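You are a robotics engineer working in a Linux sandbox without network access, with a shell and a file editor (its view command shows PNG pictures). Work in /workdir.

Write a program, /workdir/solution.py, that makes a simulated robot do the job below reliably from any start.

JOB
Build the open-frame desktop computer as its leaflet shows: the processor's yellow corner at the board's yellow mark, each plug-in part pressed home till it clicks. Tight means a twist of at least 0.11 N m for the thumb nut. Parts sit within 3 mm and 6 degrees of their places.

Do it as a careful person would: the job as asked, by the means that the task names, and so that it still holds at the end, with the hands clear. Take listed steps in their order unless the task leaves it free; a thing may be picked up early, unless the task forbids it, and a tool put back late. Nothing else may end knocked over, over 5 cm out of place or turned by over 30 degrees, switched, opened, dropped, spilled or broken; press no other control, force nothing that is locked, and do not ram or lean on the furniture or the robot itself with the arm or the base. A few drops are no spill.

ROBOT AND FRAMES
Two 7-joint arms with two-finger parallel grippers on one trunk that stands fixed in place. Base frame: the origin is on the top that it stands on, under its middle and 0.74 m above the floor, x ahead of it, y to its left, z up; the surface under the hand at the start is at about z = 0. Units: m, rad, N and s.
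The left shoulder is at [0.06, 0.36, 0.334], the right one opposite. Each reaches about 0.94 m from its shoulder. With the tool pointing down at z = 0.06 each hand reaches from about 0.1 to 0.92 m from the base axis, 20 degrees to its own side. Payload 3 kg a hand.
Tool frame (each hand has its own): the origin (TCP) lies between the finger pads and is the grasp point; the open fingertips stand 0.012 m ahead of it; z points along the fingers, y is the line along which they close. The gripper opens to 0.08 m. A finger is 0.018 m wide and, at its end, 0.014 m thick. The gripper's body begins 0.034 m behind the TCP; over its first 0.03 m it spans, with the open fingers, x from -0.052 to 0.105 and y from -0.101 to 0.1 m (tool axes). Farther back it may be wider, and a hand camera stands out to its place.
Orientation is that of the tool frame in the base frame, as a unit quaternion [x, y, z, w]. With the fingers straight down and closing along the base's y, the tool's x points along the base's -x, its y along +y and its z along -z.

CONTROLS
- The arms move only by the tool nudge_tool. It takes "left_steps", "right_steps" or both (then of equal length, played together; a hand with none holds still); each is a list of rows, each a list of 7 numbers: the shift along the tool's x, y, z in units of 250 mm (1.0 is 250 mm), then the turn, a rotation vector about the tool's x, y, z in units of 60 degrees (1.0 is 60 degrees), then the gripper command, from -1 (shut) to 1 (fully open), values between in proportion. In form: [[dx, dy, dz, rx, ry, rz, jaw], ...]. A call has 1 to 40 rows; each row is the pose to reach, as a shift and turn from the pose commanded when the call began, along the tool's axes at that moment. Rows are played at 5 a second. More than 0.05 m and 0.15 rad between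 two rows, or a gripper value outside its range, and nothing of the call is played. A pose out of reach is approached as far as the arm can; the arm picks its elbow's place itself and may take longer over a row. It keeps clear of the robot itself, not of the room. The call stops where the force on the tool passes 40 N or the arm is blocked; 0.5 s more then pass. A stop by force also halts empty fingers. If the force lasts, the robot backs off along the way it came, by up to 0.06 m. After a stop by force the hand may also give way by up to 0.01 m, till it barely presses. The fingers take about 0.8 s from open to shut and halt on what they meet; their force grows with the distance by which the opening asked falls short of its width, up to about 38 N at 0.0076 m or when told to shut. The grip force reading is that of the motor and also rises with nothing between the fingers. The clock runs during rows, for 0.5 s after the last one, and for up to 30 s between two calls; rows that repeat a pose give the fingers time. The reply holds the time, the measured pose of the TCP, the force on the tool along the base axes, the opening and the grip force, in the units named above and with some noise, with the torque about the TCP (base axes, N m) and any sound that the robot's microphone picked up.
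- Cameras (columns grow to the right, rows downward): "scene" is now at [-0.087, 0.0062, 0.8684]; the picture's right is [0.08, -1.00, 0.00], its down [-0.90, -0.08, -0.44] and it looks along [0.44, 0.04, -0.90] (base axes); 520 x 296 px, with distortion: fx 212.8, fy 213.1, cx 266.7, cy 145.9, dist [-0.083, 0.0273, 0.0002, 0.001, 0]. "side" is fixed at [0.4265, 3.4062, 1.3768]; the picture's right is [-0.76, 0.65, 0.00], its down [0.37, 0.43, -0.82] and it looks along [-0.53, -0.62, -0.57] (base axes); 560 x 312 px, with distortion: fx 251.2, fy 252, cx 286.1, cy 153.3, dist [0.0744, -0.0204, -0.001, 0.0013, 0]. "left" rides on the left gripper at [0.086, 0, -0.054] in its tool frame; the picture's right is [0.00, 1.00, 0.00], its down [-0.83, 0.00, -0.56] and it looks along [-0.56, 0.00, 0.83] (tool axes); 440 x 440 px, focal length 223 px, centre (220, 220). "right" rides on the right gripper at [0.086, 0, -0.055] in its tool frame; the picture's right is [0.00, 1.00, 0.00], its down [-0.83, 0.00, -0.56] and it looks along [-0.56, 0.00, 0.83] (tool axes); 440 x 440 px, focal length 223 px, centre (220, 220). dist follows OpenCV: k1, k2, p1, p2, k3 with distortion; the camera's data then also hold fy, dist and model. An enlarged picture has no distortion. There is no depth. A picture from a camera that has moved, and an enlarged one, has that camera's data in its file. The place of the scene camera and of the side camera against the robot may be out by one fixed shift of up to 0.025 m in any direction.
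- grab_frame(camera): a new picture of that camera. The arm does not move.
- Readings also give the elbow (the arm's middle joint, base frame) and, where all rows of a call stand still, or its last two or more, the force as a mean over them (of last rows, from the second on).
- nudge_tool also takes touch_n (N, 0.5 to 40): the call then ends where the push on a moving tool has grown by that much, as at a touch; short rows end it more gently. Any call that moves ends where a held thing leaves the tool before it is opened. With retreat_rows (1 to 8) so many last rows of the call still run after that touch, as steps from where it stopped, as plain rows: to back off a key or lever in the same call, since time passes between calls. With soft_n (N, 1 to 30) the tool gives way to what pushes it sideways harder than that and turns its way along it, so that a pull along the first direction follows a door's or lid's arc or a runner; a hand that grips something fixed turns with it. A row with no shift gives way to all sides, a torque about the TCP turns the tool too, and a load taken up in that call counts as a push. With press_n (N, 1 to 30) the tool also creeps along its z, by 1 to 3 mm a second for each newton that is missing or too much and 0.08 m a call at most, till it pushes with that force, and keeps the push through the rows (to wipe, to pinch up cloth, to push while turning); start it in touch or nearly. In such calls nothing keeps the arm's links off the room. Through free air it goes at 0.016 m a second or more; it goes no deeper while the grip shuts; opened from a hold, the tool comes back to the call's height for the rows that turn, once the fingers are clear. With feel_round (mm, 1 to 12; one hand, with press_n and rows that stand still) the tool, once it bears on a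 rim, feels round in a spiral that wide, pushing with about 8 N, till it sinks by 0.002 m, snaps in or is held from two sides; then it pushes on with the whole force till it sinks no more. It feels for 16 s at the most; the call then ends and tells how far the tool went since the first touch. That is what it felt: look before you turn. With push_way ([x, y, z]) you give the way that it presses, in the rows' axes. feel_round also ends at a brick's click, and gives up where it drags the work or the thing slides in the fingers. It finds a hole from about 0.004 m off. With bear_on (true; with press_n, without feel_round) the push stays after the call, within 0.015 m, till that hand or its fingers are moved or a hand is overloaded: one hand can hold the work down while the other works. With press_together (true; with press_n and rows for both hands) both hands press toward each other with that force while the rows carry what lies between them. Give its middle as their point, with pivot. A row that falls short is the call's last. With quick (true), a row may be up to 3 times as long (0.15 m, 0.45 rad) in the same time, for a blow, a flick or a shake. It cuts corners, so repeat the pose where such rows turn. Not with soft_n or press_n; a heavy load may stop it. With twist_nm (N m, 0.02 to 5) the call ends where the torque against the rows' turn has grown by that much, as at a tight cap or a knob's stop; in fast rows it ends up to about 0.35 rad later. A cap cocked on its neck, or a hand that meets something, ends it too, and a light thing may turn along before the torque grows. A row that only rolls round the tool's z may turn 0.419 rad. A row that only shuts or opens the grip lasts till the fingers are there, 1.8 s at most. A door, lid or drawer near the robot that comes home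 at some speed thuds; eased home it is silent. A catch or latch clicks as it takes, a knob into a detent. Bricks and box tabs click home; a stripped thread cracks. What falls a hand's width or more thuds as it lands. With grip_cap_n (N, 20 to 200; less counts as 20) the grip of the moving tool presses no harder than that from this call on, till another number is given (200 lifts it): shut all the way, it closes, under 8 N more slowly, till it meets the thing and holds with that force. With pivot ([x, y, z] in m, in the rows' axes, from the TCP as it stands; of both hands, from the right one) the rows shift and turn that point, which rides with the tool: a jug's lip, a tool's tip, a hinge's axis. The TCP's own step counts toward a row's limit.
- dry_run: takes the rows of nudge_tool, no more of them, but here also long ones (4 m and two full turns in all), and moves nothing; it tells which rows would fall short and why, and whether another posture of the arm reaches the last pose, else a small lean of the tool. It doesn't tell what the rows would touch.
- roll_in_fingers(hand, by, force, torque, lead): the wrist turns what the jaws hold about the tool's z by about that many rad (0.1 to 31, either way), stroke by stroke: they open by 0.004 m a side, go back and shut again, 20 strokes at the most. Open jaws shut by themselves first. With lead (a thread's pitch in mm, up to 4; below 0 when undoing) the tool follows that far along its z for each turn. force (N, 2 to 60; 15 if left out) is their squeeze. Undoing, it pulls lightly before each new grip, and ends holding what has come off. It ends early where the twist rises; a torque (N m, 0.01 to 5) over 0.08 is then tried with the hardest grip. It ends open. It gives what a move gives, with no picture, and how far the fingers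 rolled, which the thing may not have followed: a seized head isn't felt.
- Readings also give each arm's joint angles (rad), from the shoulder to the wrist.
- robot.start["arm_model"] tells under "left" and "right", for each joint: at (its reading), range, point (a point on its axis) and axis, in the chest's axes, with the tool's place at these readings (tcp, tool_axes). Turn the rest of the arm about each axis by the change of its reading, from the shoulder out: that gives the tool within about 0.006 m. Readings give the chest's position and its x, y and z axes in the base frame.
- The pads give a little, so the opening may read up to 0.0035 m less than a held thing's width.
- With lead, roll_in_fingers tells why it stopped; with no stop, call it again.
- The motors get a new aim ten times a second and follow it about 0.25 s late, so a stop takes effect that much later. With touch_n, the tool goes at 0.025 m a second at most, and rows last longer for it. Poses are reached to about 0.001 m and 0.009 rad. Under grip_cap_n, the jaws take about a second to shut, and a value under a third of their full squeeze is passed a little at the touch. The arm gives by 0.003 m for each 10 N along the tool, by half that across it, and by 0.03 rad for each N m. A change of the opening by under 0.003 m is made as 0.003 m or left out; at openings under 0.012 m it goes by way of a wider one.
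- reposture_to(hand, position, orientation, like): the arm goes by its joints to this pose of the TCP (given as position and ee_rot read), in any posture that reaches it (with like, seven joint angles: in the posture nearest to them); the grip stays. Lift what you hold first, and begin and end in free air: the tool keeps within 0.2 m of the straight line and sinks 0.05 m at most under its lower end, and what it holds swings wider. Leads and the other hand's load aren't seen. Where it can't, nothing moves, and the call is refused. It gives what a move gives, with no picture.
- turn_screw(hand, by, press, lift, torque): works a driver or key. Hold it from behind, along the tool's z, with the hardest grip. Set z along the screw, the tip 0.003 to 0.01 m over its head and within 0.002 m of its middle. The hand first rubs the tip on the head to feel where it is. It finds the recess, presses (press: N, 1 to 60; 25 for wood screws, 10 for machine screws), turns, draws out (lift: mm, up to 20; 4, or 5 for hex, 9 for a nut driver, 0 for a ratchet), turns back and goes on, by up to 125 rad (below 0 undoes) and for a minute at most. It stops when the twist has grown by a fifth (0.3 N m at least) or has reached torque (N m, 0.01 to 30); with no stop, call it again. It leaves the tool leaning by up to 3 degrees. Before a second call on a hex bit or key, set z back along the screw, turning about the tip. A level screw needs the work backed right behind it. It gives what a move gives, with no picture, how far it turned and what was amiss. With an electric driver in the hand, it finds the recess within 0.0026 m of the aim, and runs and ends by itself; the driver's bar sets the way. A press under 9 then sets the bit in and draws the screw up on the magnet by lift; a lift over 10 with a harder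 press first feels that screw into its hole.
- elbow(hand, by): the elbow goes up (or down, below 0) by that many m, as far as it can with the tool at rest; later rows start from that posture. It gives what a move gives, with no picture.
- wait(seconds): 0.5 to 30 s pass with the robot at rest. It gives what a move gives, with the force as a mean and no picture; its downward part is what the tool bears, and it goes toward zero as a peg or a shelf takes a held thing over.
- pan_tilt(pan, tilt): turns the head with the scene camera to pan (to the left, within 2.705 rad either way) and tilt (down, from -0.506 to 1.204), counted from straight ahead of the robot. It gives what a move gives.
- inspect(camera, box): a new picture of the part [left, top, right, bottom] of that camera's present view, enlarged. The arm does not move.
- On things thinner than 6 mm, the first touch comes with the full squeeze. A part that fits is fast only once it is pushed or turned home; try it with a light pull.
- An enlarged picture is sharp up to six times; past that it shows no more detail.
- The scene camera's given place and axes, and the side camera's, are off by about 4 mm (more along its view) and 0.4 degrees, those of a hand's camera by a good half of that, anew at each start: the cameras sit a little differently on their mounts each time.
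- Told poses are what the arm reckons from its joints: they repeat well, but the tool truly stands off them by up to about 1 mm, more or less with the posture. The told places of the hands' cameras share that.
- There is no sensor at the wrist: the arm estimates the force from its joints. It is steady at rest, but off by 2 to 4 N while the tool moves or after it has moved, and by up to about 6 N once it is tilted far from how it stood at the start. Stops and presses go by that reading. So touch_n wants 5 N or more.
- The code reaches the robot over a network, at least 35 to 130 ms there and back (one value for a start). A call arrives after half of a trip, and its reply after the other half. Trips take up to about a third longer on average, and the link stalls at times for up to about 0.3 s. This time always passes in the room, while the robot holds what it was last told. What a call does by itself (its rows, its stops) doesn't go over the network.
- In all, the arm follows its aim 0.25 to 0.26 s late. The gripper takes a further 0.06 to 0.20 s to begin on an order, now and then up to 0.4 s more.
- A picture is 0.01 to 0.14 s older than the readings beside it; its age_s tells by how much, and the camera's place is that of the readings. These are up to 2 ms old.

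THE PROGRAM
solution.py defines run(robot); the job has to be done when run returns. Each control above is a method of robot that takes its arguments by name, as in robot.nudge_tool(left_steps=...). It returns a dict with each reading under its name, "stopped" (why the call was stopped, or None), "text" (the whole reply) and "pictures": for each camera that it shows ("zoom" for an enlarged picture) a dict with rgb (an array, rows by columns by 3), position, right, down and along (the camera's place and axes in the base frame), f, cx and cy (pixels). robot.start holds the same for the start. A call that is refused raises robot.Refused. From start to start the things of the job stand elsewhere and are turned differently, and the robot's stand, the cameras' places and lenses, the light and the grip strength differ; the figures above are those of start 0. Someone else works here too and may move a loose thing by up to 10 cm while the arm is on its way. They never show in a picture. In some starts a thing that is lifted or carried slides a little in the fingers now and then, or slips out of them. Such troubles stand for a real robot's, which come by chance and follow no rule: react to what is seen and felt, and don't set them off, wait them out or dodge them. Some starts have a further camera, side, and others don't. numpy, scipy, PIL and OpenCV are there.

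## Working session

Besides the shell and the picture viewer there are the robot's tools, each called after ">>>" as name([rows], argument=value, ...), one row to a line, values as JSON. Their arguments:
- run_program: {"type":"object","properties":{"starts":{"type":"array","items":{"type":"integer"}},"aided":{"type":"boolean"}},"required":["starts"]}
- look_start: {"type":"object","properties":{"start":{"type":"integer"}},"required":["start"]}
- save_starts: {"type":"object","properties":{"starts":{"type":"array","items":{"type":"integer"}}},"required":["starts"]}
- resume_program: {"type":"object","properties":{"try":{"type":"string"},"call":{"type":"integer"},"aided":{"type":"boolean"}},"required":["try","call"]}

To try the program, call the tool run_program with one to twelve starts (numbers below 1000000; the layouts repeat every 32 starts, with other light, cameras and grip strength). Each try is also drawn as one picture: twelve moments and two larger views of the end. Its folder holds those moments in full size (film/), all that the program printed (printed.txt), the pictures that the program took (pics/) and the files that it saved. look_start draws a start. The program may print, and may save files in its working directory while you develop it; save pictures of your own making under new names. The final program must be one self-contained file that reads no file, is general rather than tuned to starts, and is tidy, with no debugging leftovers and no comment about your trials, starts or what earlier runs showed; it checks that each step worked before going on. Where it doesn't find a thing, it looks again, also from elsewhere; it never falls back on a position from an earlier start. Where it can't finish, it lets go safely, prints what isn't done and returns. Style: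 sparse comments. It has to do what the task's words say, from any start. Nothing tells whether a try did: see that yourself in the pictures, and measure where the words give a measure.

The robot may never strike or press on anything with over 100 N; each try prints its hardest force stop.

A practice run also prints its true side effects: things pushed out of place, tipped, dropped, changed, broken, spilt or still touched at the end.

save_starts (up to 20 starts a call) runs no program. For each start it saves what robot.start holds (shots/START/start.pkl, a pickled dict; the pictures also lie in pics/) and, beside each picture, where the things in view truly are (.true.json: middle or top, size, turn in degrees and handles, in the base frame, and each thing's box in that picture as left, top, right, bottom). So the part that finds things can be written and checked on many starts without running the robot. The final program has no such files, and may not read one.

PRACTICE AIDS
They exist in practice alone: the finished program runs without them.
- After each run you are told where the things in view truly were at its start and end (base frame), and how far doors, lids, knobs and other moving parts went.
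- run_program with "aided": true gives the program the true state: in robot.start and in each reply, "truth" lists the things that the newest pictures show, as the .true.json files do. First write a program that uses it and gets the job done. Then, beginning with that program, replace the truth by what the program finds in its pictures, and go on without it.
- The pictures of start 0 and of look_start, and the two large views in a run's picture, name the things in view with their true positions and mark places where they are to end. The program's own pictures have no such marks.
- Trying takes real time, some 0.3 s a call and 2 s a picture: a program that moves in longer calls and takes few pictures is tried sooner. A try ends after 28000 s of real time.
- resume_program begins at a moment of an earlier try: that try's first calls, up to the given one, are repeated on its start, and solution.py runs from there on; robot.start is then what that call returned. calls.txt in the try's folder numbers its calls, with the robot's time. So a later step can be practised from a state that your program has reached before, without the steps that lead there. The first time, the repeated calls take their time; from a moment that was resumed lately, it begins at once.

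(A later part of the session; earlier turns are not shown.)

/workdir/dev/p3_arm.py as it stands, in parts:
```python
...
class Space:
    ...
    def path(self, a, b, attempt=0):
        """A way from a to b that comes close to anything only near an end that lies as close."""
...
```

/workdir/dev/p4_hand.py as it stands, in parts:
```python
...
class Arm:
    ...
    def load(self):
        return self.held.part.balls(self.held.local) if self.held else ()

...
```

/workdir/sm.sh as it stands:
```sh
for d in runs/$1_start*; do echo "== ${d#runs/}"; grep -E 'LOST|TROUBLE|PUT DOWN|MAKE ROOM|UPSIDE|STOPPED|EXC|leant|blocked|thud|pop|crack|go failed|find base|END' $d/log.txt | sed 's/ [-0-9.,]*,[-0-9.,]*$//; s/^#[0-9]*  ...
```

>>> run_program(starts=[64,65,67,69,71,73,75,77])

```text
start 64: the program ran to its end; ended at 2817 s after 1670 calls; force stops 0; side effects: none; picture: runs/045_start64/film.png
truly, at the start (base frame, m): open computer frame middle [0.363, 0.08, 0.019], turned -91.0 degrees; main board middle [0.346, 0.33, 0.036], turned -92.0 degrees; brass spacer middle [0.515, 0.217, 0.007], turned 65.0 degrees; brass spacer middle [0.544, 0.466, 0.007], turned 140.0 degrees; processor middle [0.53, 0.299, 0.002], turned 92.0 degrees; thumb nut middle [0.587, 0.47, 0.005], turned 130.0 degrees; memory module middle [0.396, -0.092, 0.026], turned -90.0 degrees; memory module middle [0.396, -0.13, 0.026], turned -90.0 degrees; graphics card middle [0.158, -0.147, 0.01], turned 89.0 degrees; boot stick middle [0.386, -0.265, 0.03], turned -90.0 degrees; power module middle [0.421, -0.175, 0.029], turned -90.0 degrees; power button module middle [0.282, -0.291, 0.016], turned -79.0 degrees; drive module middle [0.516, -0.189, 0.007],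 turned -74.0 degrees; heat sink middle [0.541, 0.085, 0.02], turned -90.0 degrees; cooling fan middle [0.534, -0.063, 0.007], turned -91.0 degrees; computer leaflet middle [0.683, 0.09, 0.133], turned -90.0 degrees
truly, at the end (base frame, m): open computer frame middle [0.361, 0.08, 0.019], turned -91.0 degrees; main board middle [0.361, 0.08, 0.042], turned -91.0 degrees; brass spacer middle [0.439, 0.155, 0.019], turned 64.0 degrees; brass spacer middle [0.435, 0.003, 0.019], turned 139.0 degrees; processor middle [0.373, 0.09, 0.034], turned -91.0 degrees; thumb nut middle [0.283, 0.006, 0.034], turned -29.0 degrees; thumb nut middle [0.439, 0.155, 0.034], turned -92.0 degrees; thumb nut middle [0.435, 0.003, 0.034], turned 5.0 degrees; memory module middle [0.364, 0.044, 0.048], turned -91.0 degrees; memory module middle [0.363, 0.023, 0.048], turned -91.0 degrees; graphics card middle [0.282, 0.077, 0.067], turned -91.0 degrees; wireless card middle [0.434, 0.114, 0.047], turned -91.0 degrees; boot stick middle [0.434, 0.074, 0.053], turned -92.0 degrees; power module middle [0.363, 0.003, 0.052], turned -91.0 degrees; power button module middle [0.313, 0.005, 0.044], turned 89.0 degrees; drive module middle [0.314, 0.095, 0.038], turned 89.0 degrees
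[]

start 65: the program ran to its end; ended at 2597 s after 1568 calls; force stops 0; side effects: none; picture: runs/045_start65/film.png
truly, at the start (base frame, m): open computer frame middle [0.353, -0.061, 0.019], turned -88.0 degrees; main board middle [0.33, 0.17, 0.036], turned -90.0 degrees; brass spacer middle [0.449, 0.104, 0.007], turned 180.0 degrees; brass spacer middle [0.591, 0.228, 0.007], turned 123.0 degrees; brass spacer middle [0.512, 0.227, 0.007], turned -122.0 degrees; processor middle [0.509, 0.148, 0.002], turned 168.0 degrees; memory module middle [0.365, -0.293, 0.026], turned -87.0 degrees; memory module middle [0.367, -0.331, 0.026], turned -87.0 degrees; graphics card middle [0.452, -0.553, 0.014], turned -33.0 degrees; wireless card middle [0.413, -0.463, 0.025], turned -87.0 degrees; boot stick middle [0.365, -0.466, 0.03], turned -87.0 degrees; power module middle [0.394, -0.374, 0.029], turned -87.0 degrees; power button module middle [0.23, -0.214, 0.008], turned 60.0 degrees; drive module middle [0.556, -0.32, 0.007], turned -73.0 degrees; heat sink middle [0.53, -0.076, 0.02], turned -86.0 degrees; cooling fan middle [0.528, -0.212, 0.007], turned -80.0 degrees
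truly, at the end (base frame, m): open computer frame middle [0.352, -0.059, 0.019], turned -88.0 degrees; main board middle [0.352, -0.059, 0.042], turned -88.0 degrees; brass spacer middle [0.273, 0.014, 0.019], turned -178.0 degrees; brass spacer middle [0.431, -0.131, 0.019], turned 86.0 degrees; brass spacer middle [0.425, 0.02, 0.019], turned -130.0 degrees; processor middle [0.363, -0.048, 0.034], turned -88.0 degrees; thumb nut middle [0.431, -0.131, 0.034], turned 93.0 degrees; thumb nut middle [0.425, 0.02, 0.034], turned -168.0 degrees; thumb nut middle [0.279, -0.138, 0.034], turned 152.0 degrees; memory module middle [0.357, -0.095, 0.048], turned -88.0 degrees; memory module middle [0.358, -0.116, 0.048], turned -88.0 degrees; graphics card middle [0.274, -0.067, 0.067], turned -88.0 degrees; wireless card middle [0.422, -0.02, 0.047], turned -88.0 degrees; boot stick middle [0.425, -0.06, 0.053], turned -88.0 degrees; power module middle [0.359, -0.136, 0.052], turned -88.0 degrees; power button module middle [0.309, -0.136, 0.043], turned 92.0 degrees
[]

start 67: the program ran to its end; ended at 3336 s after 1990 calls; force stops 0; side effects: none; picture: runs/045_start67/film.png
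truly, at the start (base frame, m): open computer frame middle [0.298, 0.05, 0.019], turned -87.0 degrees; main board middle [0.3, 0.276, 0.036], turned -91.0 degrees; brass spacer middle [0.445, 0.435, 0.007], turned 63.0 degrees; processor middle [0.438, 0.289, 0.002], turned -105.0 degrees; thumb nut middle [0.572, 0.31, 0.005], turned 175.0 degrees; thumb nut middle [0.543, 0.356, 0.005], turned 123.0 degrees; memory module middle [0.34, -0.183, 0.026], turned -88.0 degrees; memory module middle [0.342, -0.221, 0.026], turned -88.0 degrees; graphics card middle [0.028, -0.186, 0.01], turned 154.0 degrees; boot stick middle [0.338, -0.356, 0.03], turned -88.0 degrees; power module middle [0.369, -0.264, 0.029], turned -88.0 degrees; power button module middle [0.12, 0.015, 0.008], turned -16.0 degrees; drive module middle [0.482, -0.18, 0.007], turned -110.0 degrees; heat sink middle [0.475, 0.041, 0.02], turned -88.0 degrees; cooling fan middle [0.481, -0.078, 0.007], turned -104.0 degrees; processor block middle [0.481, 0.12, 0.007], turned -90.0 degrees
truly, at the end (base frame, m): open computer frame middle [0.296, 0.052, 0.019], turned -88.0 degrees; main board middle [0.296, 0.053, 0.042], turned -88.0 degrees; brass spacer middle [0.376, -0.02, 0.019], turned 61.0 degrees; processor middle [0.307, 0.063, 0.034], turned -88.0 degrees; thumb nut middle [0.369, 0.131, 0.034], turned -163.0 degrees; thumb nut middle [0.376, -0.021, 0.034], turned -30.0 degrees; thumb nut middle [0.224, -0.027, 0.034], turned 110.0 degrees; memory module middle [0.301, 0.017, 0.048], turned -88.0 degrees; memory module middle [0.302, -0.004, 0.048], turned -88.0 degrees; graphics card middle [0.218, 0.044, 0.067], turned -87.0 degrees; wireless card middle [0.366, 0.091, 0.047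], turned -88.0 degrees; boot stick middle [0.369, 0.051, 0.053], turned -88.0 degrees; power module middle [0.303, -0.024, 0.052], turned -88.0 degrees; power button module middle [0.253, -0.025, 0.043], turned 92.0 degrees; drive module middle [0.248, 0.065, 0.038], turned -88.0 degrees; heat sink middle [0.307, 0.063, 0.056], turned -88.0 degrees
[]

start 69: the program ran to its end; ended at 3013 s after 1769 calls; force stops 1, the hardest at 40 N; side effects: none; picture: runs/045_start69/film.png
truly, at the start (base frame, m): open computer frame middle [0.362, 0.026, 0.019], turned -94.0 degrees; main board middle [0.325, 0.314, 0.036], turned -93.0 degrees; brass spacer middle [0.623, 0.323, 0.007], turned -44.0 degrees; brass spacer middle [0.542, 0.257, 0.007], turned -21.0 degrees; brass spacer middle [0.455, 0.283, 0.007], turned -69.0 degrees; processor middle [0.538, 0.169, 0.002], turned 146.0 degrees; thumb nut middle [0.444, 0.366, 0.005], turned -167.0 degrees; thumb nut middle [0.483, 0.21, 0.005], turned 173.0 degrees; memory module middle [0.402, -0.19, 0.026], turned -89.0 degrees; memory module middle [0.403, -0.228, 0.026], turned -89.0 degrees; graphics card middle [0.079, -0.17, 0.01], turned 82.0 degrees; wireless card middle [0.444, -0.363, 0.025], turned -89.0 degrees; boot stick middle [0.396, -0.364, 0.03], turned -89.0 degrees; power module middle [0.429, -0.273, 0.029], turned -89.0 degrees; power button module middle [0.183, 0.011, 0.008], turned -115.0 degrees; drive module middle [0.622, -0.239, 0.007], turned -112.0 degrees
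truly, at the end (base frame, m): open computer frame middle [0.361, 0.029, 0.019], turned -95.0 degrees; main board middle [0.36, 0.029, 0.042], turned -95.0 degrees; brass spacer middle [0.431, -0.053, 0.019], turned 4.0 degrees; brass spacer middle [0.279, -0.041, 0.019], turned 5.0 degrees; brass spacer middle [0.443, 0.098, 0.019], turned -74.0 degrees; processor middle [0.373, 0.038, 0.034], turned -94.0 degrees; thumb nut middle [0.443, 0.098, 0.034], turned -3.0 degrees; thumb nut middle [0.43, -0.053, 0.034], turned 58.0 degrees; thumb nut middle [0.279, -0.041, 0.034], turned 11.0 degrees; thumb nut middle [0.291, 0.111, 0.034], turned 100.0 degrees; memory module middle [0.361, -0.007, 0.048], turned -95.0 degrees; memory module middle [0.36, -0.028, 0.048], turned -95.0 degrees; graphics card middle [0.282, 0.03, 0.067], turned -95.0 degrees; wireless card middle [0.435, 0.059, 0.047], turned -95.0 degrees; boot stick middle [0.433, 0.019, 0.053], turned -95.0 degrees; power module middle [0.358, -0.049, 0.052], turned -95.0 degrees
[]

start 71: the program ran to its end; ended at 2766 s after 1768 calls; force stops 0; side effects: none; picture: runs/045_start71/film.png
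truly, at the start (base frame, m): open computer frame middle [0.297, -0.141, 0.019], turned 1.0 degrees; main board middle [0.318, 0.131, 0.036], turned -95.0 degrees; processor middle [0.484, -0.024, 0.016], turned -5.0 degrees; thumb nut middle [0.469, 0.216, 0.005], turned -104.0 degrees; thumb nut middle [0.484, 0.138, 0.005], turned 74.0 degrees; memory module middle [0.346, -0.292, 0.026], turned -90.0 degrees; memory module middle [0.346, -0.33, 0.026], turned -90.0 degrees; graphics card middle [0.394, -0.575, 0.01], turned -162.0 degrees; boot stick middle [0.336, -0.465, 0.03], turned -90.0 degrees; power module middle [0.371, -0.375, 0.029], turned -90.0 degrees; power button module middle [0.264, -0.365, 0.016], turned -52.0 degrees; drive module middle [0.544, -0.423, 0.007], turned -173.0 degrees; heat sink middle [0.476, -0.124, 0.02], turned -82.0 degrees; cooling fan middle [0.48, -0.23, 0.007], turned -90.0 degrees; computer leaflet middle [0.633, -0.11, 0.133], turned -90.0 degrees; processor block middle [0.477, -0.038, 0.007], turned -68.0 degrees
truly, at the end (base frame, m): open computer frame middle [0.293, -0.141, 0.019], turned 1.0 degrees; main board middle [0.293, -0.142, 0.042], turned 1.0 degrees; brass spacer middle [0.37, -0.217, 0.019], turned 72.0 degrees; brass spacer middle [0.218, -0.218, 0.019], turned 178.0 degrees; processor middle [0.284, -0.13, 0.034], turned 1.0 degrees; thumb nut middle [0.37, -0.216, 0.034], turned 145.0 degrees; thumb nut middle [0.368, -0.064, 0.034], turned 61.0 degrees; thumb nut middle [0.218, -0.218, 0.034], turned 68.0 degrees; thumb nut middle [0.216, -0.066, 0.034], turned -36.0 degrees; memory module middle [0.329, -0.137, 0.048], turned 1.0 degrees; memory module middle [0.35, -0.137, 0.048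], turned 1.0 degrees; graphics card middle [0.3, -0.22, 0.067], turned 1.0 degrees; wireless card middle [0.256, -0.071, 0.047], turned 1.0 degrees; boot stick middle [0.296, -0.069, 0.053], turned -179.0 degrees; power module middle [0.37, -0.137, 0.052], turned 1.0 degrees; power button module middle [0.37, -0.187, 0.044], turned 1.0 degrees
[]

start 73: the program ran to its end; ended at 2491 s after 1495 calls; force stops 0; side effects: none; picture: runs/045_start73/film.png
truly, at the start (base frame, m): open computer frame middle [0.332, -0.067, 0.019], turned -88.0 degrees; main board middle [0.353, 0.199, 0.036], turned -90.0 degrees; brass spacer middle [0.476, 0.222, 0.007], turned -53.0 degrees; brass spacer middle [0.462, 0.276, 0.007], turned -179.0 degrees; processor middle [0.496, 0.115, 0.002], turned -116.0 degrees; thumb nut middle [0.631, 0.289, 0.005], turned 173.0 degrees; memory module middle [0.389, -0.24, 0.026], turned -89.0 degrees; memory module middle [0.39, -0.278, 0.026], turned -89.0 degrees; graphics card middle [0.616, -0.408, 0.01], turned 126.0 degrees; power module middle [0.416, -0.322, 0.029], turned -89.0 degrees; drive module middle [0.309, -0.517, 0.007], turned 50.0 degrees; heat sink middle [0.534, -0.078, 0.02], turned -89.0 degrees; cooling fan middle [0.521, -0.153, 0.007], turned -84.0 degrees; processor block middle [0.531, 0.02, 0.007], turned -90.0 degrees; computer leaflet middle [0.683, -0.06, 0.133], turned -90.0 degrees; card holder middle [0.356, -0.329, 0.01], turned -89.0 degrees
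truly, at the end (base frame, m): open computer frame middle [0.331, -0.065, 0.019], turned -89.0 degrees; main board middle [0.331, -0.066, 0.042], turned -89.0 degrees; brass spacer middle [0.405, 0.012, 0.019], turned -53.0 degrees; brass spacer middle [0.409, -0.14, 0.019], turned -158.0 degrees; processor middle [0.343, -0.055, 0.034], turned -89.0 degrees; thumb nut middle [0.256, -0.142, 0.034], turned -17.0 degrees; thumb nut middle [0.408, -0.139, 0.034], turned 61.0 degrees; thumb nut middle [0.405, 0.013, 0.034], turned 20.0 degrees; memory module middle [0.336, -0.101, 0.048], turned -89.0 degrees; memory module middle [0.337, -0.122, 0.048], turned -89.0 degrees; graphics card middle [0.253, -0.072, 0.067], turned -89.0 degrees; wireless card middle [0.402, -0.028, 0.047], turned -89.0 degrees; boot stick middle [0.404, -0.068, 0.053], turned -89.0 degrees; power module middle [0.337, -0.142, 0.052], turned 91.0 degrees; power button module middle [0.287, -0.142, 0.043], turned 91.0 degrees; drive module middle [0.284, -0.053, 0.038], turned 91.0 degrees
[]

start 75: the program ran to its end; ended at 2526 s after 1523 calls; force stops 0; side effects: none; picture: runs/045_start75/film.png
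truly, at the start (base frame, m): open computer frame middle [0.364, -0.055, 0.019], turned -88.0 degrees; main board middle [0.325, 0.176, 0.036], turned -92.0 degrees; brass spacer middle [0.528, 0.258, 0.007], turned 69.0 degrees; processor middle [0.456, 0.199, 0.002], turned 5.0 degrees; thumb nut middle [0.527, 0.101, 0.005], turned -93.0 degrees; thumb nut middle [0.562, 0.071, 0.005], turned 4.0 degrees; thumb nut middle [0.521, 0.35, 0.005], turned -57.0 degrees; memory module middle [0.396, -0.242, 0.026], turned -90.0 degrees; memory module middle [0.396, -0.28, 0.026], turned -90.0 degrees; graphics card middle [0.151, -0.194, 0.01], turned -18.0 degrees; wireless card middle [0.434, -0.415, 0.025], turned -90.0 degrees; boot stick middle [0.386, -0.415, 0.03], turned -90.0 degrees; power module middle [0.421, -0.325, 0.029], turned -90.0 degrees; power button module middle [0.385, -0.533, 0.008], turned -19.0 degrees; drive module middle [0.569, -0.319, 0.007], turned 54.0 degrees; heat sink middle [0.541, -0.065, 0.02], turned -90.0 degrees
truly, at the end (base frame, m): open computer frame middle [0.363, -0.052, 0.019], turned -89.0 degrees; main board middle [0.362, -0.052, 0.042], turned -89.0 degrees; brass spacer middle [0.441, -0.126, 0.019], turned 81.0 degrees; processor middle [0.374, -0.042, 0.034], turned -89.0 degrees; thumb nut middle [0.285, 0.023, 0.034], turned -177.0 degrees; thumb nut middle [0.288, -0.129, 0.034], turned 47.0 degrees; thumb nut middle [0.437, 0.026, 0.034], turned 180.0 degrees; thumb nut middle [0.44, -0.126, 0.034], turned -166.0 degrees; memory module middle [0.367, -0.088, 0.048], turned -89.0 degrees; memory module middle [0.367, -0.109, 0.048], turned -89.0 degrees; graphics card middle [0.284, -0.059, 0.067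], turned -89.0 degrees; wireless card middle [0.433, -0.015, 0.047], turned -89.0 degrees; boot stick middle [0.435, -0.055, 0.053], turned -89.0 degrees; power module middle [0.368, -0.129, 0.052], turned -89.0 degrees; power button module middle [0.318, -0.129, 0.043], turned -89.0 degrees; drive module middle [0.315, -0.039, 0.038], turned 91.0 degrees
[]

start 77: the program ran to its end; ended at 2882 s after 1647 calls; force stops 0; side effects: none; picture: runs/045_start77/film.png
truly, at the start (base frame, m): open computer frame middle [0.319, -0.009, 0.019], turned -91.0 degrees; main board middle [0.273, 0.257, 0.036], turned -96.0 degrees; brass spacer middle [0.377, 0.374, 0.007], turned 56.0 degrees; brass spacer middle [0.358, 0.422, 0.007], turned 126.0 degrees; processor middle [0.415, 0.183, 0.002], turned -109.0 degrees; thumb nut middle [0.438, 0.265, 0.005], turned -29.0 degrees; thumb nut middle [0.454, 0.319, 0.005], turned -99.0 degrees; thumb nut middle [0.401, 0.261, 0.005], turned 108.0 degrees; thumb nut middle [0.419, 0.344, 0.005], turned -13.0 degrees; memory module middle [0.357, -0.202, 0.026], turned -89.0 degrees; memory module middle [0.358, -0.24, 0.026], turned -89.0 degrees; graphics card middle [0.14, -0.193, 0.014], turned -176.0 degrees; wireless card middle [0.399, -0.374, 0.025], turned -89.0 degrees; boot stick middle [0.351, -0.375, 0.03], turned -89.0 degrees; power module middle [0.384, -0.284, 0.029], turned -89.0 degrees; power button module middle [0.211, -0.329, 0.016], turned 158.0 degrees
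truly, at the end (base frame, m): open computer frame middle [0.318, -0.006, 0.019], turned -92.0 degrees; main board middle [0.318, -0.006, 0.042], turned -92.0 degrees; brass spacer middle [0.397, 0.067, 0.019], turned 44.0 degrees; brass spacer middle [0.392, -0.084, 0.019], turned 113.0 degrees; processor middle [0.33, 0.003, 0.034], turned -92.0 degrees; thumb nut middle [0.396, 0.068, 0.034], turned 92.0 degrees; thumb nut middle [0.239, -0.079, 0.034], turned -122.0 degrees; thumb nut middle [0.245, 0.073, 0.034], turned 20.0 degrees; thumb nut middle [0.391, -0.084, 0.034], turned -128.0 degrees; memory module middle [0.32, -0.043, 0.048], turned -92.0 degrees; memory module middle [0.32, -0.064, 0.048], turned -92.0 degrees; graphics card middle [0.239, -0.009, 0.067], turned -92.0 degrees; wireless card middle [0.391, 0.027, 0.047], turned -92.0 degrees; boot stick middle [0.39, -0.013, 0.053], turned -92.0 degrees; power module middle [0.319, -0.084, 0.052], turned -92.0 degrees; power button module middle [0.269, -0.08, 0.043], turned 88.0 degrees
[]
```

```bash
cd /workdir && bash sm.sh 045 && grep -h tighten runs/045_start*/log.txt | awk '{print $2,$3}' | awk '{print substr($1,length($1)-7),$2}' | paste -s -d' '
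```

```text
== 045_start64
LOST processor;LOST power module;LOST graphics card;PUT DOWN graphics card;LOST graphics card;END 1670 2816.8 []
== 045_start65
PUT DOWN graphics card;LOST graphics card;END 1568 2597.1 []
== 045_start67
PUT DOWN spacer;LOST spacer;LOST spacer;go failed left 259.9,399.0,154.0,180.0,0.0,130.0 False;w 49.6 stopped in row 2 (left hand): the arm was blocked (arm near the robot's body); the commanded pose is no;w 0.0 heard: thud | stopped (left hand): the held thing left the tool; the commanded pose is now the measured ;LOST thumb nut;PUT DOWN thumb nut;LOST thumb nut;LOST drive;PUT DOWN power button;LOST power button;END 1990 3336.3 []
== 045_start69
LOST memory module;LOST memory module;LOST memory module;PUT DOWN memory module;LOST memory module;END 1769 3012.5 []
== 045_start71
w 18.9 stopped in row 1 (right hand): the arm was blocked (arm near the robot's body); the commanded pose is n;TROUBLE no grip on the processor;LOST processor;LOST memory module;PUT DOWN memory module;LOST memory module;PUT DOWN memory module;LOST memory module;END 1768 2765.9 []
== 045_start73
find base 0.83;LOST thumb nut;PUT DOWN power button;LOST power button;END 1495 2491.3 []
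== 045_start75
LOST spacer;END 1523 2525.7 []
== 045_start77
PUT DOWN power button;LOST power button;PUT DOWN graphics card;LOST graphics card;END 1647 2881.8 []
....X.XX -0.06 ....XXX -0.08 ......XX 0.02 XXX 0.14 ...X.XX -0.04 .....XXX 0.16 .....XXX -0.15 .....X.X 0.07 .XXX 0.1 .......X -0.31 XXX 0.24 .......X -0.12 ..XX..X -0.19 .....XXX 0.03 ....X.XX 0.0 .......X 0.23 .XX.X 0.07 ....XX.X 0.2 .X...XXX -0.18 .....XXX -0.02 X....X.X 0.33 XX.X -0.08 .....XXX 0.16 .....XXX 0.15 ...XXX -0.11 ......XX 0.32 XXX 0.06 .....XXX 0.09 .....XXX 0.02 .....XXX 0.01 ...XXX -0.24 .....XXX -0.07 .XXX 0.04 ......XX -0.19 XXX -0.05 ..X.X... 0.23 XXX 0.17 ....XX.X 0.08 ....XX.X -0.05 ....XX.X 0.02 X.....XX 0.11 XX.X -0.09
```

View /workdir/runs/045_start71/film.png

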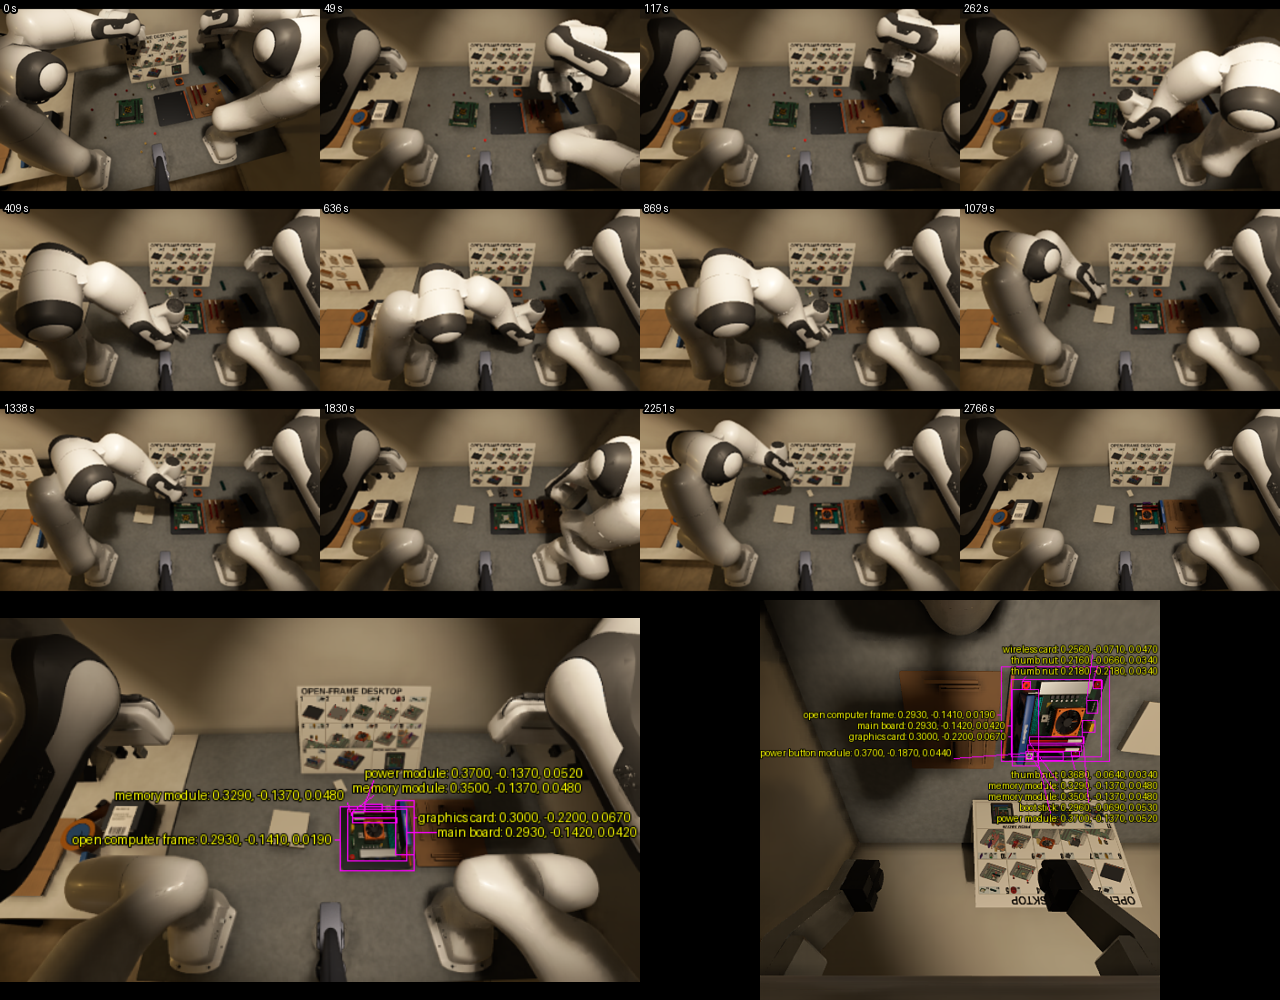

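```bash
cd /workdir && grep -n -B14 -A32 'was blocked' runs/045_start71/log.txt | cut -c1-230; echo ------; grep -n -B8 -A22 'was blocked' runs/045_start67/log.txt | cut -c1-230
```

```text
317-#956 reposture_to REFUSED it found no way there; nothing moved
318-#958 reposture_to REFUSED it found no way there; nothing moved
319-#959 reposture_to REFUSED it found no way there; nothing moved
320-#960 reposture_to REFUSED it found no way there; nothing moved
321-#962 reposture_to REFUSED it found no way there; nothing moved
322-#963 reposture_to REFUSED it found no way there; nothing moved
323-#965 reposture_to REFUSED it found no way there; nothing moved
324-#967 reposture_to REFUSED it found no way there; nothing moved
325-#968 reposture_to REFUSED it found no way there; nothing moved
326-#969 reposture_to REFUSED it found no way there; nothing moved
327-#971 reposture_to REFUSED it found no way there; nothing moved
328-#973 reposture_to REFUSED it found no way there; nothing moved
329-#974 reposture_to REFUSED it found no way there; nothing moved
330-#976 reposture_to REFUSED it found no way there; nothing moved
331:#977 nudge_tool {'touch_n': 14} z 79.3 F -0.1,-0.6,-1.0 Mz -0.05 w 18.9 stopped in row 1 (right hand): the arm was blocked (arm near the robot's body); the commanded pose is now the measured one
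332-glide failed right 301.4,-189.4,73.0,-179.6,0.3,0.5 False
333-#979 reposture_to REFUSED it found no way there; nothing moved
334-base 0.56 -1.1,0.5,-1.0 296.0,-141.9,29.2,0.3
335-regard drive 0.71 -0.1,-0.0,0.0,-0.1 0.72 -0.1,-0.0,0.0,-0.0 
336-base 0.56 -0.1,-0.1,-0.1 296.0,-142.1,29.1,0.2
337-regard drive 0.7 -0.1,-0.0,0.0,-0.1 0.7 -0.1,-0.0,0.0,-0.1 
338-rise 2.8 depth 5.0
339-lowered 0 0 0.2,-0.1,2.5 -0.3
340-base 0.43 -0.0,0.0,0.1 295.9,-142.0,29.3,0.3 wide 0.51 0.2,0.1,1.9
341-locate drive 0.86 0.21 282.0,-189.0,33.6,-0.0,0.2,-0.1 moved -0.3,0.0,-0.4,-0.0,0.2,-0.4
342-sits -0.3,0.0,-0.4,-0.0,0.2,-0.4
343-#1022 nudge_tool {'touch_n': 6} z 58.7 F 1.8,0.5,3.7 Mz -0.1 w 0.0 stopped in row 7 (left hand): TOUCH (on line)
344-push 58.7 1.0 0
345-push 58.7 2.8 0
346-push 58.6 7.2 0
347-push 58.5 10.0 0
348-push 58.4 14.2 0
349-push 58.4 16.4 0
350-#1028 nudge_tool {} z 57.1 F -1.6,9.1,21.8 Mz -0.11 w 0.0 heard: snap
351-push 57.1 19.1 0
352-pressed -1.26 1
353-== checkpoint 10 call 1030 t 1716.9 real 1378
354-pinches 4.7,3.6,4.1,7.0,12.6,13.0,18.4,21.1,13.5,21.5,4.2,6.6,10.6
355-excess inf 5 rough 12.91
356-plan processor 12.91 left grip 4.6,-9.5,12.1,-180.0,0.6,-148.3 depth 10.51 open 80.0 487.9,-29.1,12.1,-180.0,0.6,-152.7 None
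357-  rivals [(np.float64(0.76), np.float64(0.3)), (np.float64(0.79), np.float64(0.31)), (np.float64(0.58), np.float64(0.45)), (np.float64(0.57), np.float64(0.46))]
358-locate processor 0.79 0.31 489.1,-18.7,-5.4,0.0,-0.0,85.5 moved 5.0,0.6,-5.4,0.0,-0.0,89.9
359-pinches 
360-excess inf 5 rough inf
361-pinches 
362-pinches 
363-pinches 
------
145-rise 0.0 depth 21.0
146-#396 nudge_tool {'touch_n': 7} z 49.4 F -1.0,-0.9,-0.8 Mz 0.06 w 24.8 stopped in row 9 (right hand): TOUCH (on line)
147-lowered 0 0 0.5,0.3,2.9 1.7
148-== checkpoint 15 call 400 t 543.9 real 450
149-plan thumb nut 8.86 left grip 0.0,0.0,14.0,180.0,0.0,180.0 depth 8 open 32.0 57.9,118.0,14.0,-180.0,0.0,-150.0 None
150-#407 reposture_to REFUSED it found no way there; nothing moved
151-#409 reposture_to REFUSED it found no way there; nothing moved
152-#411 reposture_to REFUSED it found no way there; nothing moved
153:#412 nudge_tool {'touch_n': 14} z 83.5 F 0.6,1.3,-0.9 Mz 0.04 w 49.6 stopped in row 2 (left hand): the arm was blocked (arm near the robot's body); the commanded pose is now the measured one
154-#415 reposture_to REFUSED it found no way there; nothing moved
155-#417 reposture_to REFUSED it found no way there; nothing moved
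156-#419 reposture_to REFUSED it found no way there; nothing moved
157-#421 reposture_to REFUSED it found no way there; nothing moved
158-locate thumb nut 0.73 0.39 58.0,117.2,-0.2,-0.0,-0.0,30.0 moved 0.0,-0.8,-0.2,-0.0,-0.0,0.0
159-locate thumb nut 0.74 0.37 57.3,117.2,0.7,-0.1,-0.1,30.0 moved -0.6,-0.0,0.9,0.0,-0.0,0.0
160-room 3.5
161-width 15.2 for 16.0 N 28.7 0.3,-0.3,-0.4
162-regard thumb nut 0.78 0.2,0.0,0.2,0.0 0.77 -0.1,0.0,0.5,-0.0 
163-#440 reposture_to REFUSED it found no way there; nothing moved
164-#441 reposture_to REFUSED it found no way there; nothing moved
165-base 0.55 0.7,0.2,1.7 297.8,51.2,27.6,-86.7
166-regard thumb nut 0.75 -0.1,-0.0,0.0,-0.0 0.75 -0.1,-0.0,0.1,-0.0 
167-base 0.51 -0.3,0.1,1.3 297.3,51.1,29.0,-86.8
168-stud 0.79 0.3,-0.9
169-regard thumb nut 0.75 0.1,0.0,0.0,-0.0 0.75 0.0,0.0,0.0,-0.0 
170-rise 0.0 depth 7.0
171-#464 nudge_tool {'touch_n': 7} z 47.8 F 0.8,0.3,1.7 Mz 0.21 w 15.2 stopped in row 6 (left hand): TOUCH (on line)
172-lowered 0 0 -0.2,-0.1,4.1 3.4
173-arc [((4, 0), np.int64(-24), np.int64(38)), ((4, 0), np.int64(-24), np.int64(38)), ((3, -12), np.int64(-22), np.int64(38))] (np.int64(-56), np.int64(56)) 217.5,121.8,45.5,180.0,0.0,143.2
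174-  nut seen 0.75 -0.1,-0.2,0.2
175-  nut seen 0.76 -0.1,-0.2,-0.8
```

```bash
cd /workdir && sed -n 354,420p runs/045_start71/log.txt | cut -c1-200; grep -n 'found' runs/045_start71/log.txt | grep -v REFUSED | head -20; ls runs/045_start71 | grep -E '^10[3-9]|^11[0-2]'; cat sh.py
```

```text
pinches 4.7,3.6,4.1,7.0,12.6,13.0,18.4,21.1,13.5,21.5,4.2,6.6,10.6
excess inf 5 rough 12.91
plan processor 12.91 left grip 4.6,-9.5,12.1,-180.0,0.6,-148.3 depth 10.51 open 80.0 487.9,-29.1,12.1,-180.0,0.6,-152.7 None
  rivals [(np.float64(0.76), np.float64(0.3)), (np.float64(0.79), np.float64(0.31)), (np.float64(0.58), np.float64(0.45)), (np.float64(0.57), np.float64(0.46))]
locate processor 0.79 0.31 489.1,-18.7,-5.4,0.0,-0.0,85.5 moved 5.0,0.6,-5.4,0.0,-0.0,89.9
pinches 
excess inf 5 rough inf
pinches 
pinches 
pinches 
TROUBLE no grip on the processor
LOST processor 489.1,-18.7,-5.4,0.0,-0.0,85.5
    option 0.37 0.73 0.83 0 483.5,-24.1,14.0,0.3,0.3,-4.6
    option 0.38 0.73 0.9 0.06 483.5,-24.1,14.0,0.0,0.0,-4.6
    option 0.08 0.61 0.52 0 483.5,-24.1,14.0,0.6,-0.3,85.4
    option 0.1 0.62 0.6 0.06 483.5,-24.1,14.1,0.0,-0.0,85.3
    option 0.14 0.62 0.55 0 483.5,-24.1,14.1,0.1,-0.5,175.4
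    option 0.13 0.62 0.61 0.06 483.5,-24.1,14.1,0.0,-0.0,175.4
    option 0.13 0.63 0.56 0 483.5,-24.1,14.1,-0.5,-0.2,-94.6
    option 0.13 0.63 0.61 0.06 483.5,-24.1,14.1,-0.0,-0.0,-94.7
    option -0.0 0.39 0.29 0.04 483.3,-24.1,11.0,4.4,-1.4,85.1
FOUND processor 0.9 483.5,-24.1,14.0,0.0,0.0,-4.6 483.5,-24.1,16.3
plan processor 13.21 left grip -12.3,0.0,13.7,180.0,0.0,180.0 depth 2.8 open 49.0 471.3,-23.1,27.7,180.0,-0.0,175.4 None
  rivals [(np.float64(0.76), np.float64(0.43)), (np.float64(0.6), np.float64(0.48)), (np.float64(0.61), np.float64(0.47)), (np.float64(0.63), np.float64(0.47))]
locate processor 0.76 0.43 484.4,-23.4,15.1,0.1,-0.0,-4.5 moved 0.8,0.7,1.1,0.1,-0.0,0.1
locate processor block 0.67 0.39 478.0,-36.7,-0.0,0.1,-0.0,-68.0 moved 0.2,0.2,-0.0,-0.0,-0.1,0.6
  rivals [(np.float64(0.75), np.float64(0.44)), (np.float64(0.55), np.float64(0.48)), (np.float64(0.57), np.float64(0.48)), (np.float64(0.58), np.float64(0.48))]
locate processor 0.75 0.44 484.3,-23.4,15.1,0.2,-0.0,-4.4 moved -0.0,-0.0,-0.1,0.1,-0.0,0.1
room 2.63
width 31.8 for 33.0 N 40.4 -0.3,-0.3,0.1
regard processor 0.78 -0.0,0.1,0.2,0.1 0.78 -0.1,0.1,0.3,0.1 
base 0.53 1.3,0.2,-0.6 297.4,-141.8,30.3,0.5
regard processor 0.78 0.0,-0.0,0.0,-0.0 0.78 0.0,-0.0,0.0,-0.0 
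base 0.49 -0.1,0.0,-0.6 297.3,-141.7,29.7,0.6
regard processor 0.78 -0.2,-0.0,0.1,-0.1 0.78 -0.2,-0.0,0.1,-0.1 
rise 0.0 depth 2.5
#1084 nudge_tool {'touch_n': 7} z 47.1 F 2.9,-0.6,3.2 Mz 0.05 w 31.8 stopped in row 5 (left hand): TOUCH (on line)
lowered 0 0 -0.0,-0.5,0.4 1.5
== checkpoint 9 call 1088 t 1809.8 real 1450
plan boot stick 2.54 right grip 0.0,0.0,32.0,180.0,0.0,180.0 depth 22 open 24.0 333.9,-466.1,41.0,180.0,-0.0,-93.3 None
locate boot stick 0.56 0.71 335.4,-465.2,7.4,0.0,-0.0,88.6 moved 1.4,0.9,-1.6,0.0,0.0,1.9
locate boot stick 0.57 0.45 335.5,-465.5,10.6,-0.2,-0.1,90.9 moved 0.1,-0.3,3.2,0.1,-0.2,2.3
room 6.0
width 7.3 for 8.0 N 39.7 -0.2,0.0,0.4
regard boot stick 0.38 1.1,0.0,0.4,0.0 0.6 -0.1,-0.0,3.0,0.0 SLID
base 0.52 0.1,-0.5,-0.6 297.0,-142.2,29.1,0.3
regard boot stick 0.59 -0.0,-0.0,-0.0,0.0 0.59 0.0,-0.0,-0.1,0.0 
base 0.49 0.2,-0.0,-0.4 297.1,-142.3,28.7,0.3
regard boot stick 0.65 -0.2,0.0,0.1,0.0 0.65 -0.3,0.0,0.2,-0.0 
rise 0.0 depth 19.0
#1128 nudge_tool {'touch_n': 7} z 75.7 F -0.4,-0.5,1.7 Mz 0.11 w 7.3 stopped in row 4 (right hand): TOUCH (on line)
lowered 0 0 -1.0,-0.1,9.9 2.2
push 75.7 2.2 0.25
push 75.5 4.3 0.22
push 74.3 7.0 0.16
push 73.1 9.5 0.17
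push 72.8 11.3 0.16
push 71.3 10.7 0.22
push 70.8 13.6 0.18
push 70.8 13.6 0
#1135 nudge_tool {} z 67.1 F -2.4,-2.1,6.7 Mz 0.04 w 7.3 heard: snap
push 67.1 7.2 0
pushed -1.3,-0.1,1.3
== checkpoint 8 call 1139 t 1874.7 real 1502
plan wireless card 1.77 right grip 0.0,-1.2,22.0,180.0,0.0,180.0 depth 22 open 20.0 380.7,-468.8,31.0,-180.0,0.0,86.7 None
locate wireless card 0.82 0.24 384.0,-465.3,7.9,0.1,-0.0,-90.1 moved 2.1,3.5,-1.1,-0.0,-0.1,3.2
locate wireless card 0.58 0.27 384.1,-464.8,9.4,0.2,-0.0,-90.3 moved 0.0,0.5,1.5,-0.0,-0.1,-0.2
9:found graphics card 1.13 419.1,-602.8,17.0,90.0,0.0,-162.2
10:found fan 0.95 478.7,-230.1,0.1,0.0,0.0,0.1
11:found drive 1.09 543.5,-423.4,0.0,0.0,0.0,7.0
12:found processor block 0.69 477.8,-37.0,0.0,0.0,0.0,-68.6
13:found processor 1.11 484.1,-19.3,0.0,0.0,0.0,-4.4
14:found thumb nut 1.19 484.7,141.2,0.0,0.0,0.0,0.0
15:found thumb nut 1.18 153.7,1.1,0.0,0.0,0.0,0.0
16:found thumb nut 1.17 469.4,218.7,0.0,0.0,0.0,0.0
17:found thumb nut 1.17 387.0,377.7,0.0,0.0,0.0,0.0
18:found spacer 1.18 185.6,294.8,0.0,0.0,0.0,-0.0
19:found spacer 1.18 64.2,94.2,0.0,0.0,0.0,0.0
20:found spacer 1.17 106.5,64.6,0.0,0.0,0.0,-0.0
21:found spacer 1.15 442.6,98.0,0.0,0.0,0.0,-0.0
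22:found heat sink 1.08 475.1,-123.5,0.0,0.0,0.0,97.5
23:found power button 0.72 271.1,-374.6,15.9,90.0,0.0,-147.7
1034_loc.pk
1047_pin.pk
1055_loc.pk
1057_loc.pk
1061_loc.pk
1069_held.pk
1073_base.pk
1075_held.pk
1079_base.pk
1081_held.pk
1095_loc.pk
1103_loc.pk
1113_held.pk
1117_base.pk
1119_held.pk
1123_base.pk
1125_held.pk
"""sh.py RUN pattern... : overlays of dumped fits -> v/a.png"""
import sys; sys.path.insert(0,'dev')
from off import *
ims=[]
for pat in sys.argv[2:]:
    for f in sorted(glob.glob(f'runs/{sys.argv[1]}*/{pat}*.pk')):
        sh,T0,T,vs,n=case(f)
        for v in vs:
            im=overlay(v,[(sh,T)],1.0).copy(); cv2.putText(im,os.path.basename(f)[:-3],(2,14),0,.5,(255,255,0),1); ims.append(im)
sheet(ims,'v/a.png',min(4,len(ims)),.9 if len(ims)>6 else 1)
```

```bash
cd /workdir && grep -n -A16 'def gather' bak/dev_c14/p5_bench.py; grep -n 'PAD' bak/dev_c14/p*.py | cut -c1-200; for d in runs/04[12]_start* runs/03*_start{7,39,71}; do [ -f $d/log.txt ] && echo $d $(grep -h 'found processor' $d/log.txt | tr '\n' ' '); done
```

```text
165:    def gather(self, views, leads, share):
166-        """Adds the loose parts that show with that share of their usual score, the big ones first."""
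167-        tops = [TopView(Sight(view), 2, self.bounds) for view in self.dress(views)]
168-        for part in self.missing():
169-            leads[part] += [lead for top in tops for lead in spot(top, part, part.rests)]
170-            for score, T in sorted(leads[part], key=lambda lead: -lead[0]):
171-                if score > share * LOOSE[part][1] and part in self.missing() and self.vacant(part, apply(T, part.shape.middle)):
172-                    self.add(part, T)
173-                    log('found', part.name, round(score, 2), show(T))  #dbg
174-
175-    def vacant(self, part, middle):
176-        for thing in self.things:
177-            if thing.part.body is not None and thing.part is not BOARD or thing.part is PAD and part is not PROCESSOR:
178-                above = apply(inv(thing.T), (*middle[:2], thing.middle[2]))
179-                if (np.abs(above - thing.part.shape.middle) < thing.part.shape.half + 3).all():
180-                    return False
181-        return not self.on_leaflet(middle)
bak/dev_c14/p2_parts.py:96:PAD = Part('processor block', [block(0, 0, 16, 26, 0, 14, 'white', bevel=0.6)], turns=2)
bak/dev_c14/p4_hand.py:4:PAD_EDGES = np.array([((8.8, 2.5, 9.3), (8.8, 8, 9.3), (0, 0, 1)), ((8.8, 9.5, 7.5), (8.8, 9.5, -3), (0, 1, 0)),
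bak/dev_c14/p4_hand.py:45:    ends = np.array([(edge + np.outer((1, 1, 0), (0, opening / 2, 0))) * (1, side, 1) for edge in PAD_EDGES for side in (-1, 1)])
bak/dev_c14/p5_bench.py:4:LOOSE = {CARD: (1, 0.8), FAN: (1, 0.9), DRIVE: (1, 1.0), PAD: (1, 0.8), PROCESSOR: (1, 1.05), SINK: (1, 0.95),
bak/dev_c14/p5_bench.py:177:            if thing.part.body is not None and thing.part is not BOARD or thing.part is PAD and part is not PROCESSOR:
bak/dev_c14/p6_grip.py:5:PAD_FACE = np.array([(x, 0, z) for x in np.arange(-8.5, 9) for z in np.arange(-9.875, 12, 0.25)])
bak/dev_c14/p6_grip.py:54:            overlap, under = min(1, (length / 2 + 9 - abs(offset)) / min(18, length)), apply(G, PAD_FACE)
runs/041_start1 found processor block 1.12 530.6,19.8,0.0,0.0,0.0,89.4 found processor 1.07 508.9,146.6,-0.0,0.0,0.0,167.9
runs/041_start12 found processor block 0.77 419.9,0.1,0.0,0.0,0.0,126.0 found processor 0.89 408.5,-12.7,-0.0,0.0,0.0,5.6
runs/041_start13 found processor block 1.08 482.1,74.6,0.0,0.0,0.0,90.8 found processor 0.94 412.5,183.5,-0.0,0.0,0.0,-108.7
runs/041_start15 found processor block 1.15 532.1,118.8,0.0,0.0,0.0,90.0 found processor 1.08 530.5,184.2,-0.0,0.0,0.0,-31.8
runs/041_start3 found processor block 1.17 479.8,121.0,0.0,0.0,0.0,90.3 found processor 1.01 436.8,288.5,-0.0,0.0,0.0,-104.7
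runs/041_start6 found processor block 1.02 517.7,64.2,0.0,0.0,0.0,102.6 found processor 1.06 519.3,102.4,-0.0,0.0,0.0,31.2
runs/041_start8 found processor block 1.15 531.5,18.6,0.0,0.0,0.0,89.6 found processor 1.09 485.2,133.8,-0.0,0.0,0.0,-139.2
runs/041_start9 found processor block 1.09 533.8,20.6,0.0,0.0,0.0,89.8 found processor 1.1 498.7,115.2,-0.0,0.0,0.0,-116.3
runs/042_start32 found processor block 1.15 530.2,171.5,0.0,0.0,0.0,90.1 found processor 1.11 528.7,300.7,-0.0,0.0,0.0,91.5
runs/042_start34 found processor block 1.08 530.5,20.7,0.0,0.0,0.0,89.4 found processor 1.13 483.4,128.8,-0.0,0.0,0.0,161.7
runs/042_start36 found processor block 1.11 531.9,21.5,0.0,0.0,0.0,89.7 found processor 1.05 511.7,115.1,-0.0,0.0,0.0,-169.5
runs/042_start37 found processor block 1.13 532.0,118.5,0.0,0.0,0.0,90.3 found processor 1.07 538.6,167.5,-0.0,0.0,0.0,145.9
runs/042_start42 found processor block 1.16 530.0,120.0,0.0,0.0,0.0,89.9 found processor 1.01 476.4,209.5,-0.0,0.0,0.0,79.5
runs/042_start44 found processor block 0.79 421.4,-1.5,0.0,0.0,0.0,125.9 found processor 1.01 410.1,-14.1,-0.0,0.0,0.0,5.0
runs/042_start46 found processor block 1.04 520.1,145.6,0.0,0.0,0.0,64.7 found processor 1.0 507.9,185.1,-0.0,0.0,0.0,80.0
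runs/042_start47 found processor block 1.11 531.4,119.5,0.0,0.0,0.0,90.1 found processor 1.09 531.0,184.9,-0.0,0.0,0.0,-31.7
runs/033_start7 found processor block 0.67 476.7,-38.5,0.0,0.0,0.0,112.4 found processor 1.09 483.9,-20.2,-0.0,0.0,0.0,-4.2
runs/036_start7 found processor block 0.68 477.3,-38.1,0.0,0.0,0.0,112.2 found processor 1.06 484.1,-20.3,-0.0,0.0,0.0,-4.2
runs/038_start7 found processor block 0.69 476.5,-38.5,0.0,0.0,0.0,112.3 found processor 1.03 483.3,-20.2,-0.0,0.0,0.0,-4.4
runs/035_start39 found processor block 0.66 478.1,-39.3,0.0,0.0,0.0,112.3 found processor 1.03 486.6,-31.6,-0.0,0.0,0.0,-4.7
```

```bash
cd /workdir && python3 - <<'E'
import json,glob,os
for d in sorted(glob.glob('shots/*'),key=lambda s:int(os.path.basename(s)) if os.path.basename(s).isdigit() else -1):
    z={}
    for f in glob.glob(d+'/pics/*.true.json'):
        j=json.load(open(f))
        items=j if isinstance(j,list) else j.get('things',j)
        for t in items:
            if isinstance(t,dict) and t.get('name','').startswith('processor'): z[t['name']]=[round(v,3) for v in t.get('middle',t.get('top'))]
    print(d,z)
E
```

```text
Traceback (most recent call last):
  File "<stdin>", line 8, in <module>
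TypeError: 'NoneType' object is not iterable
```

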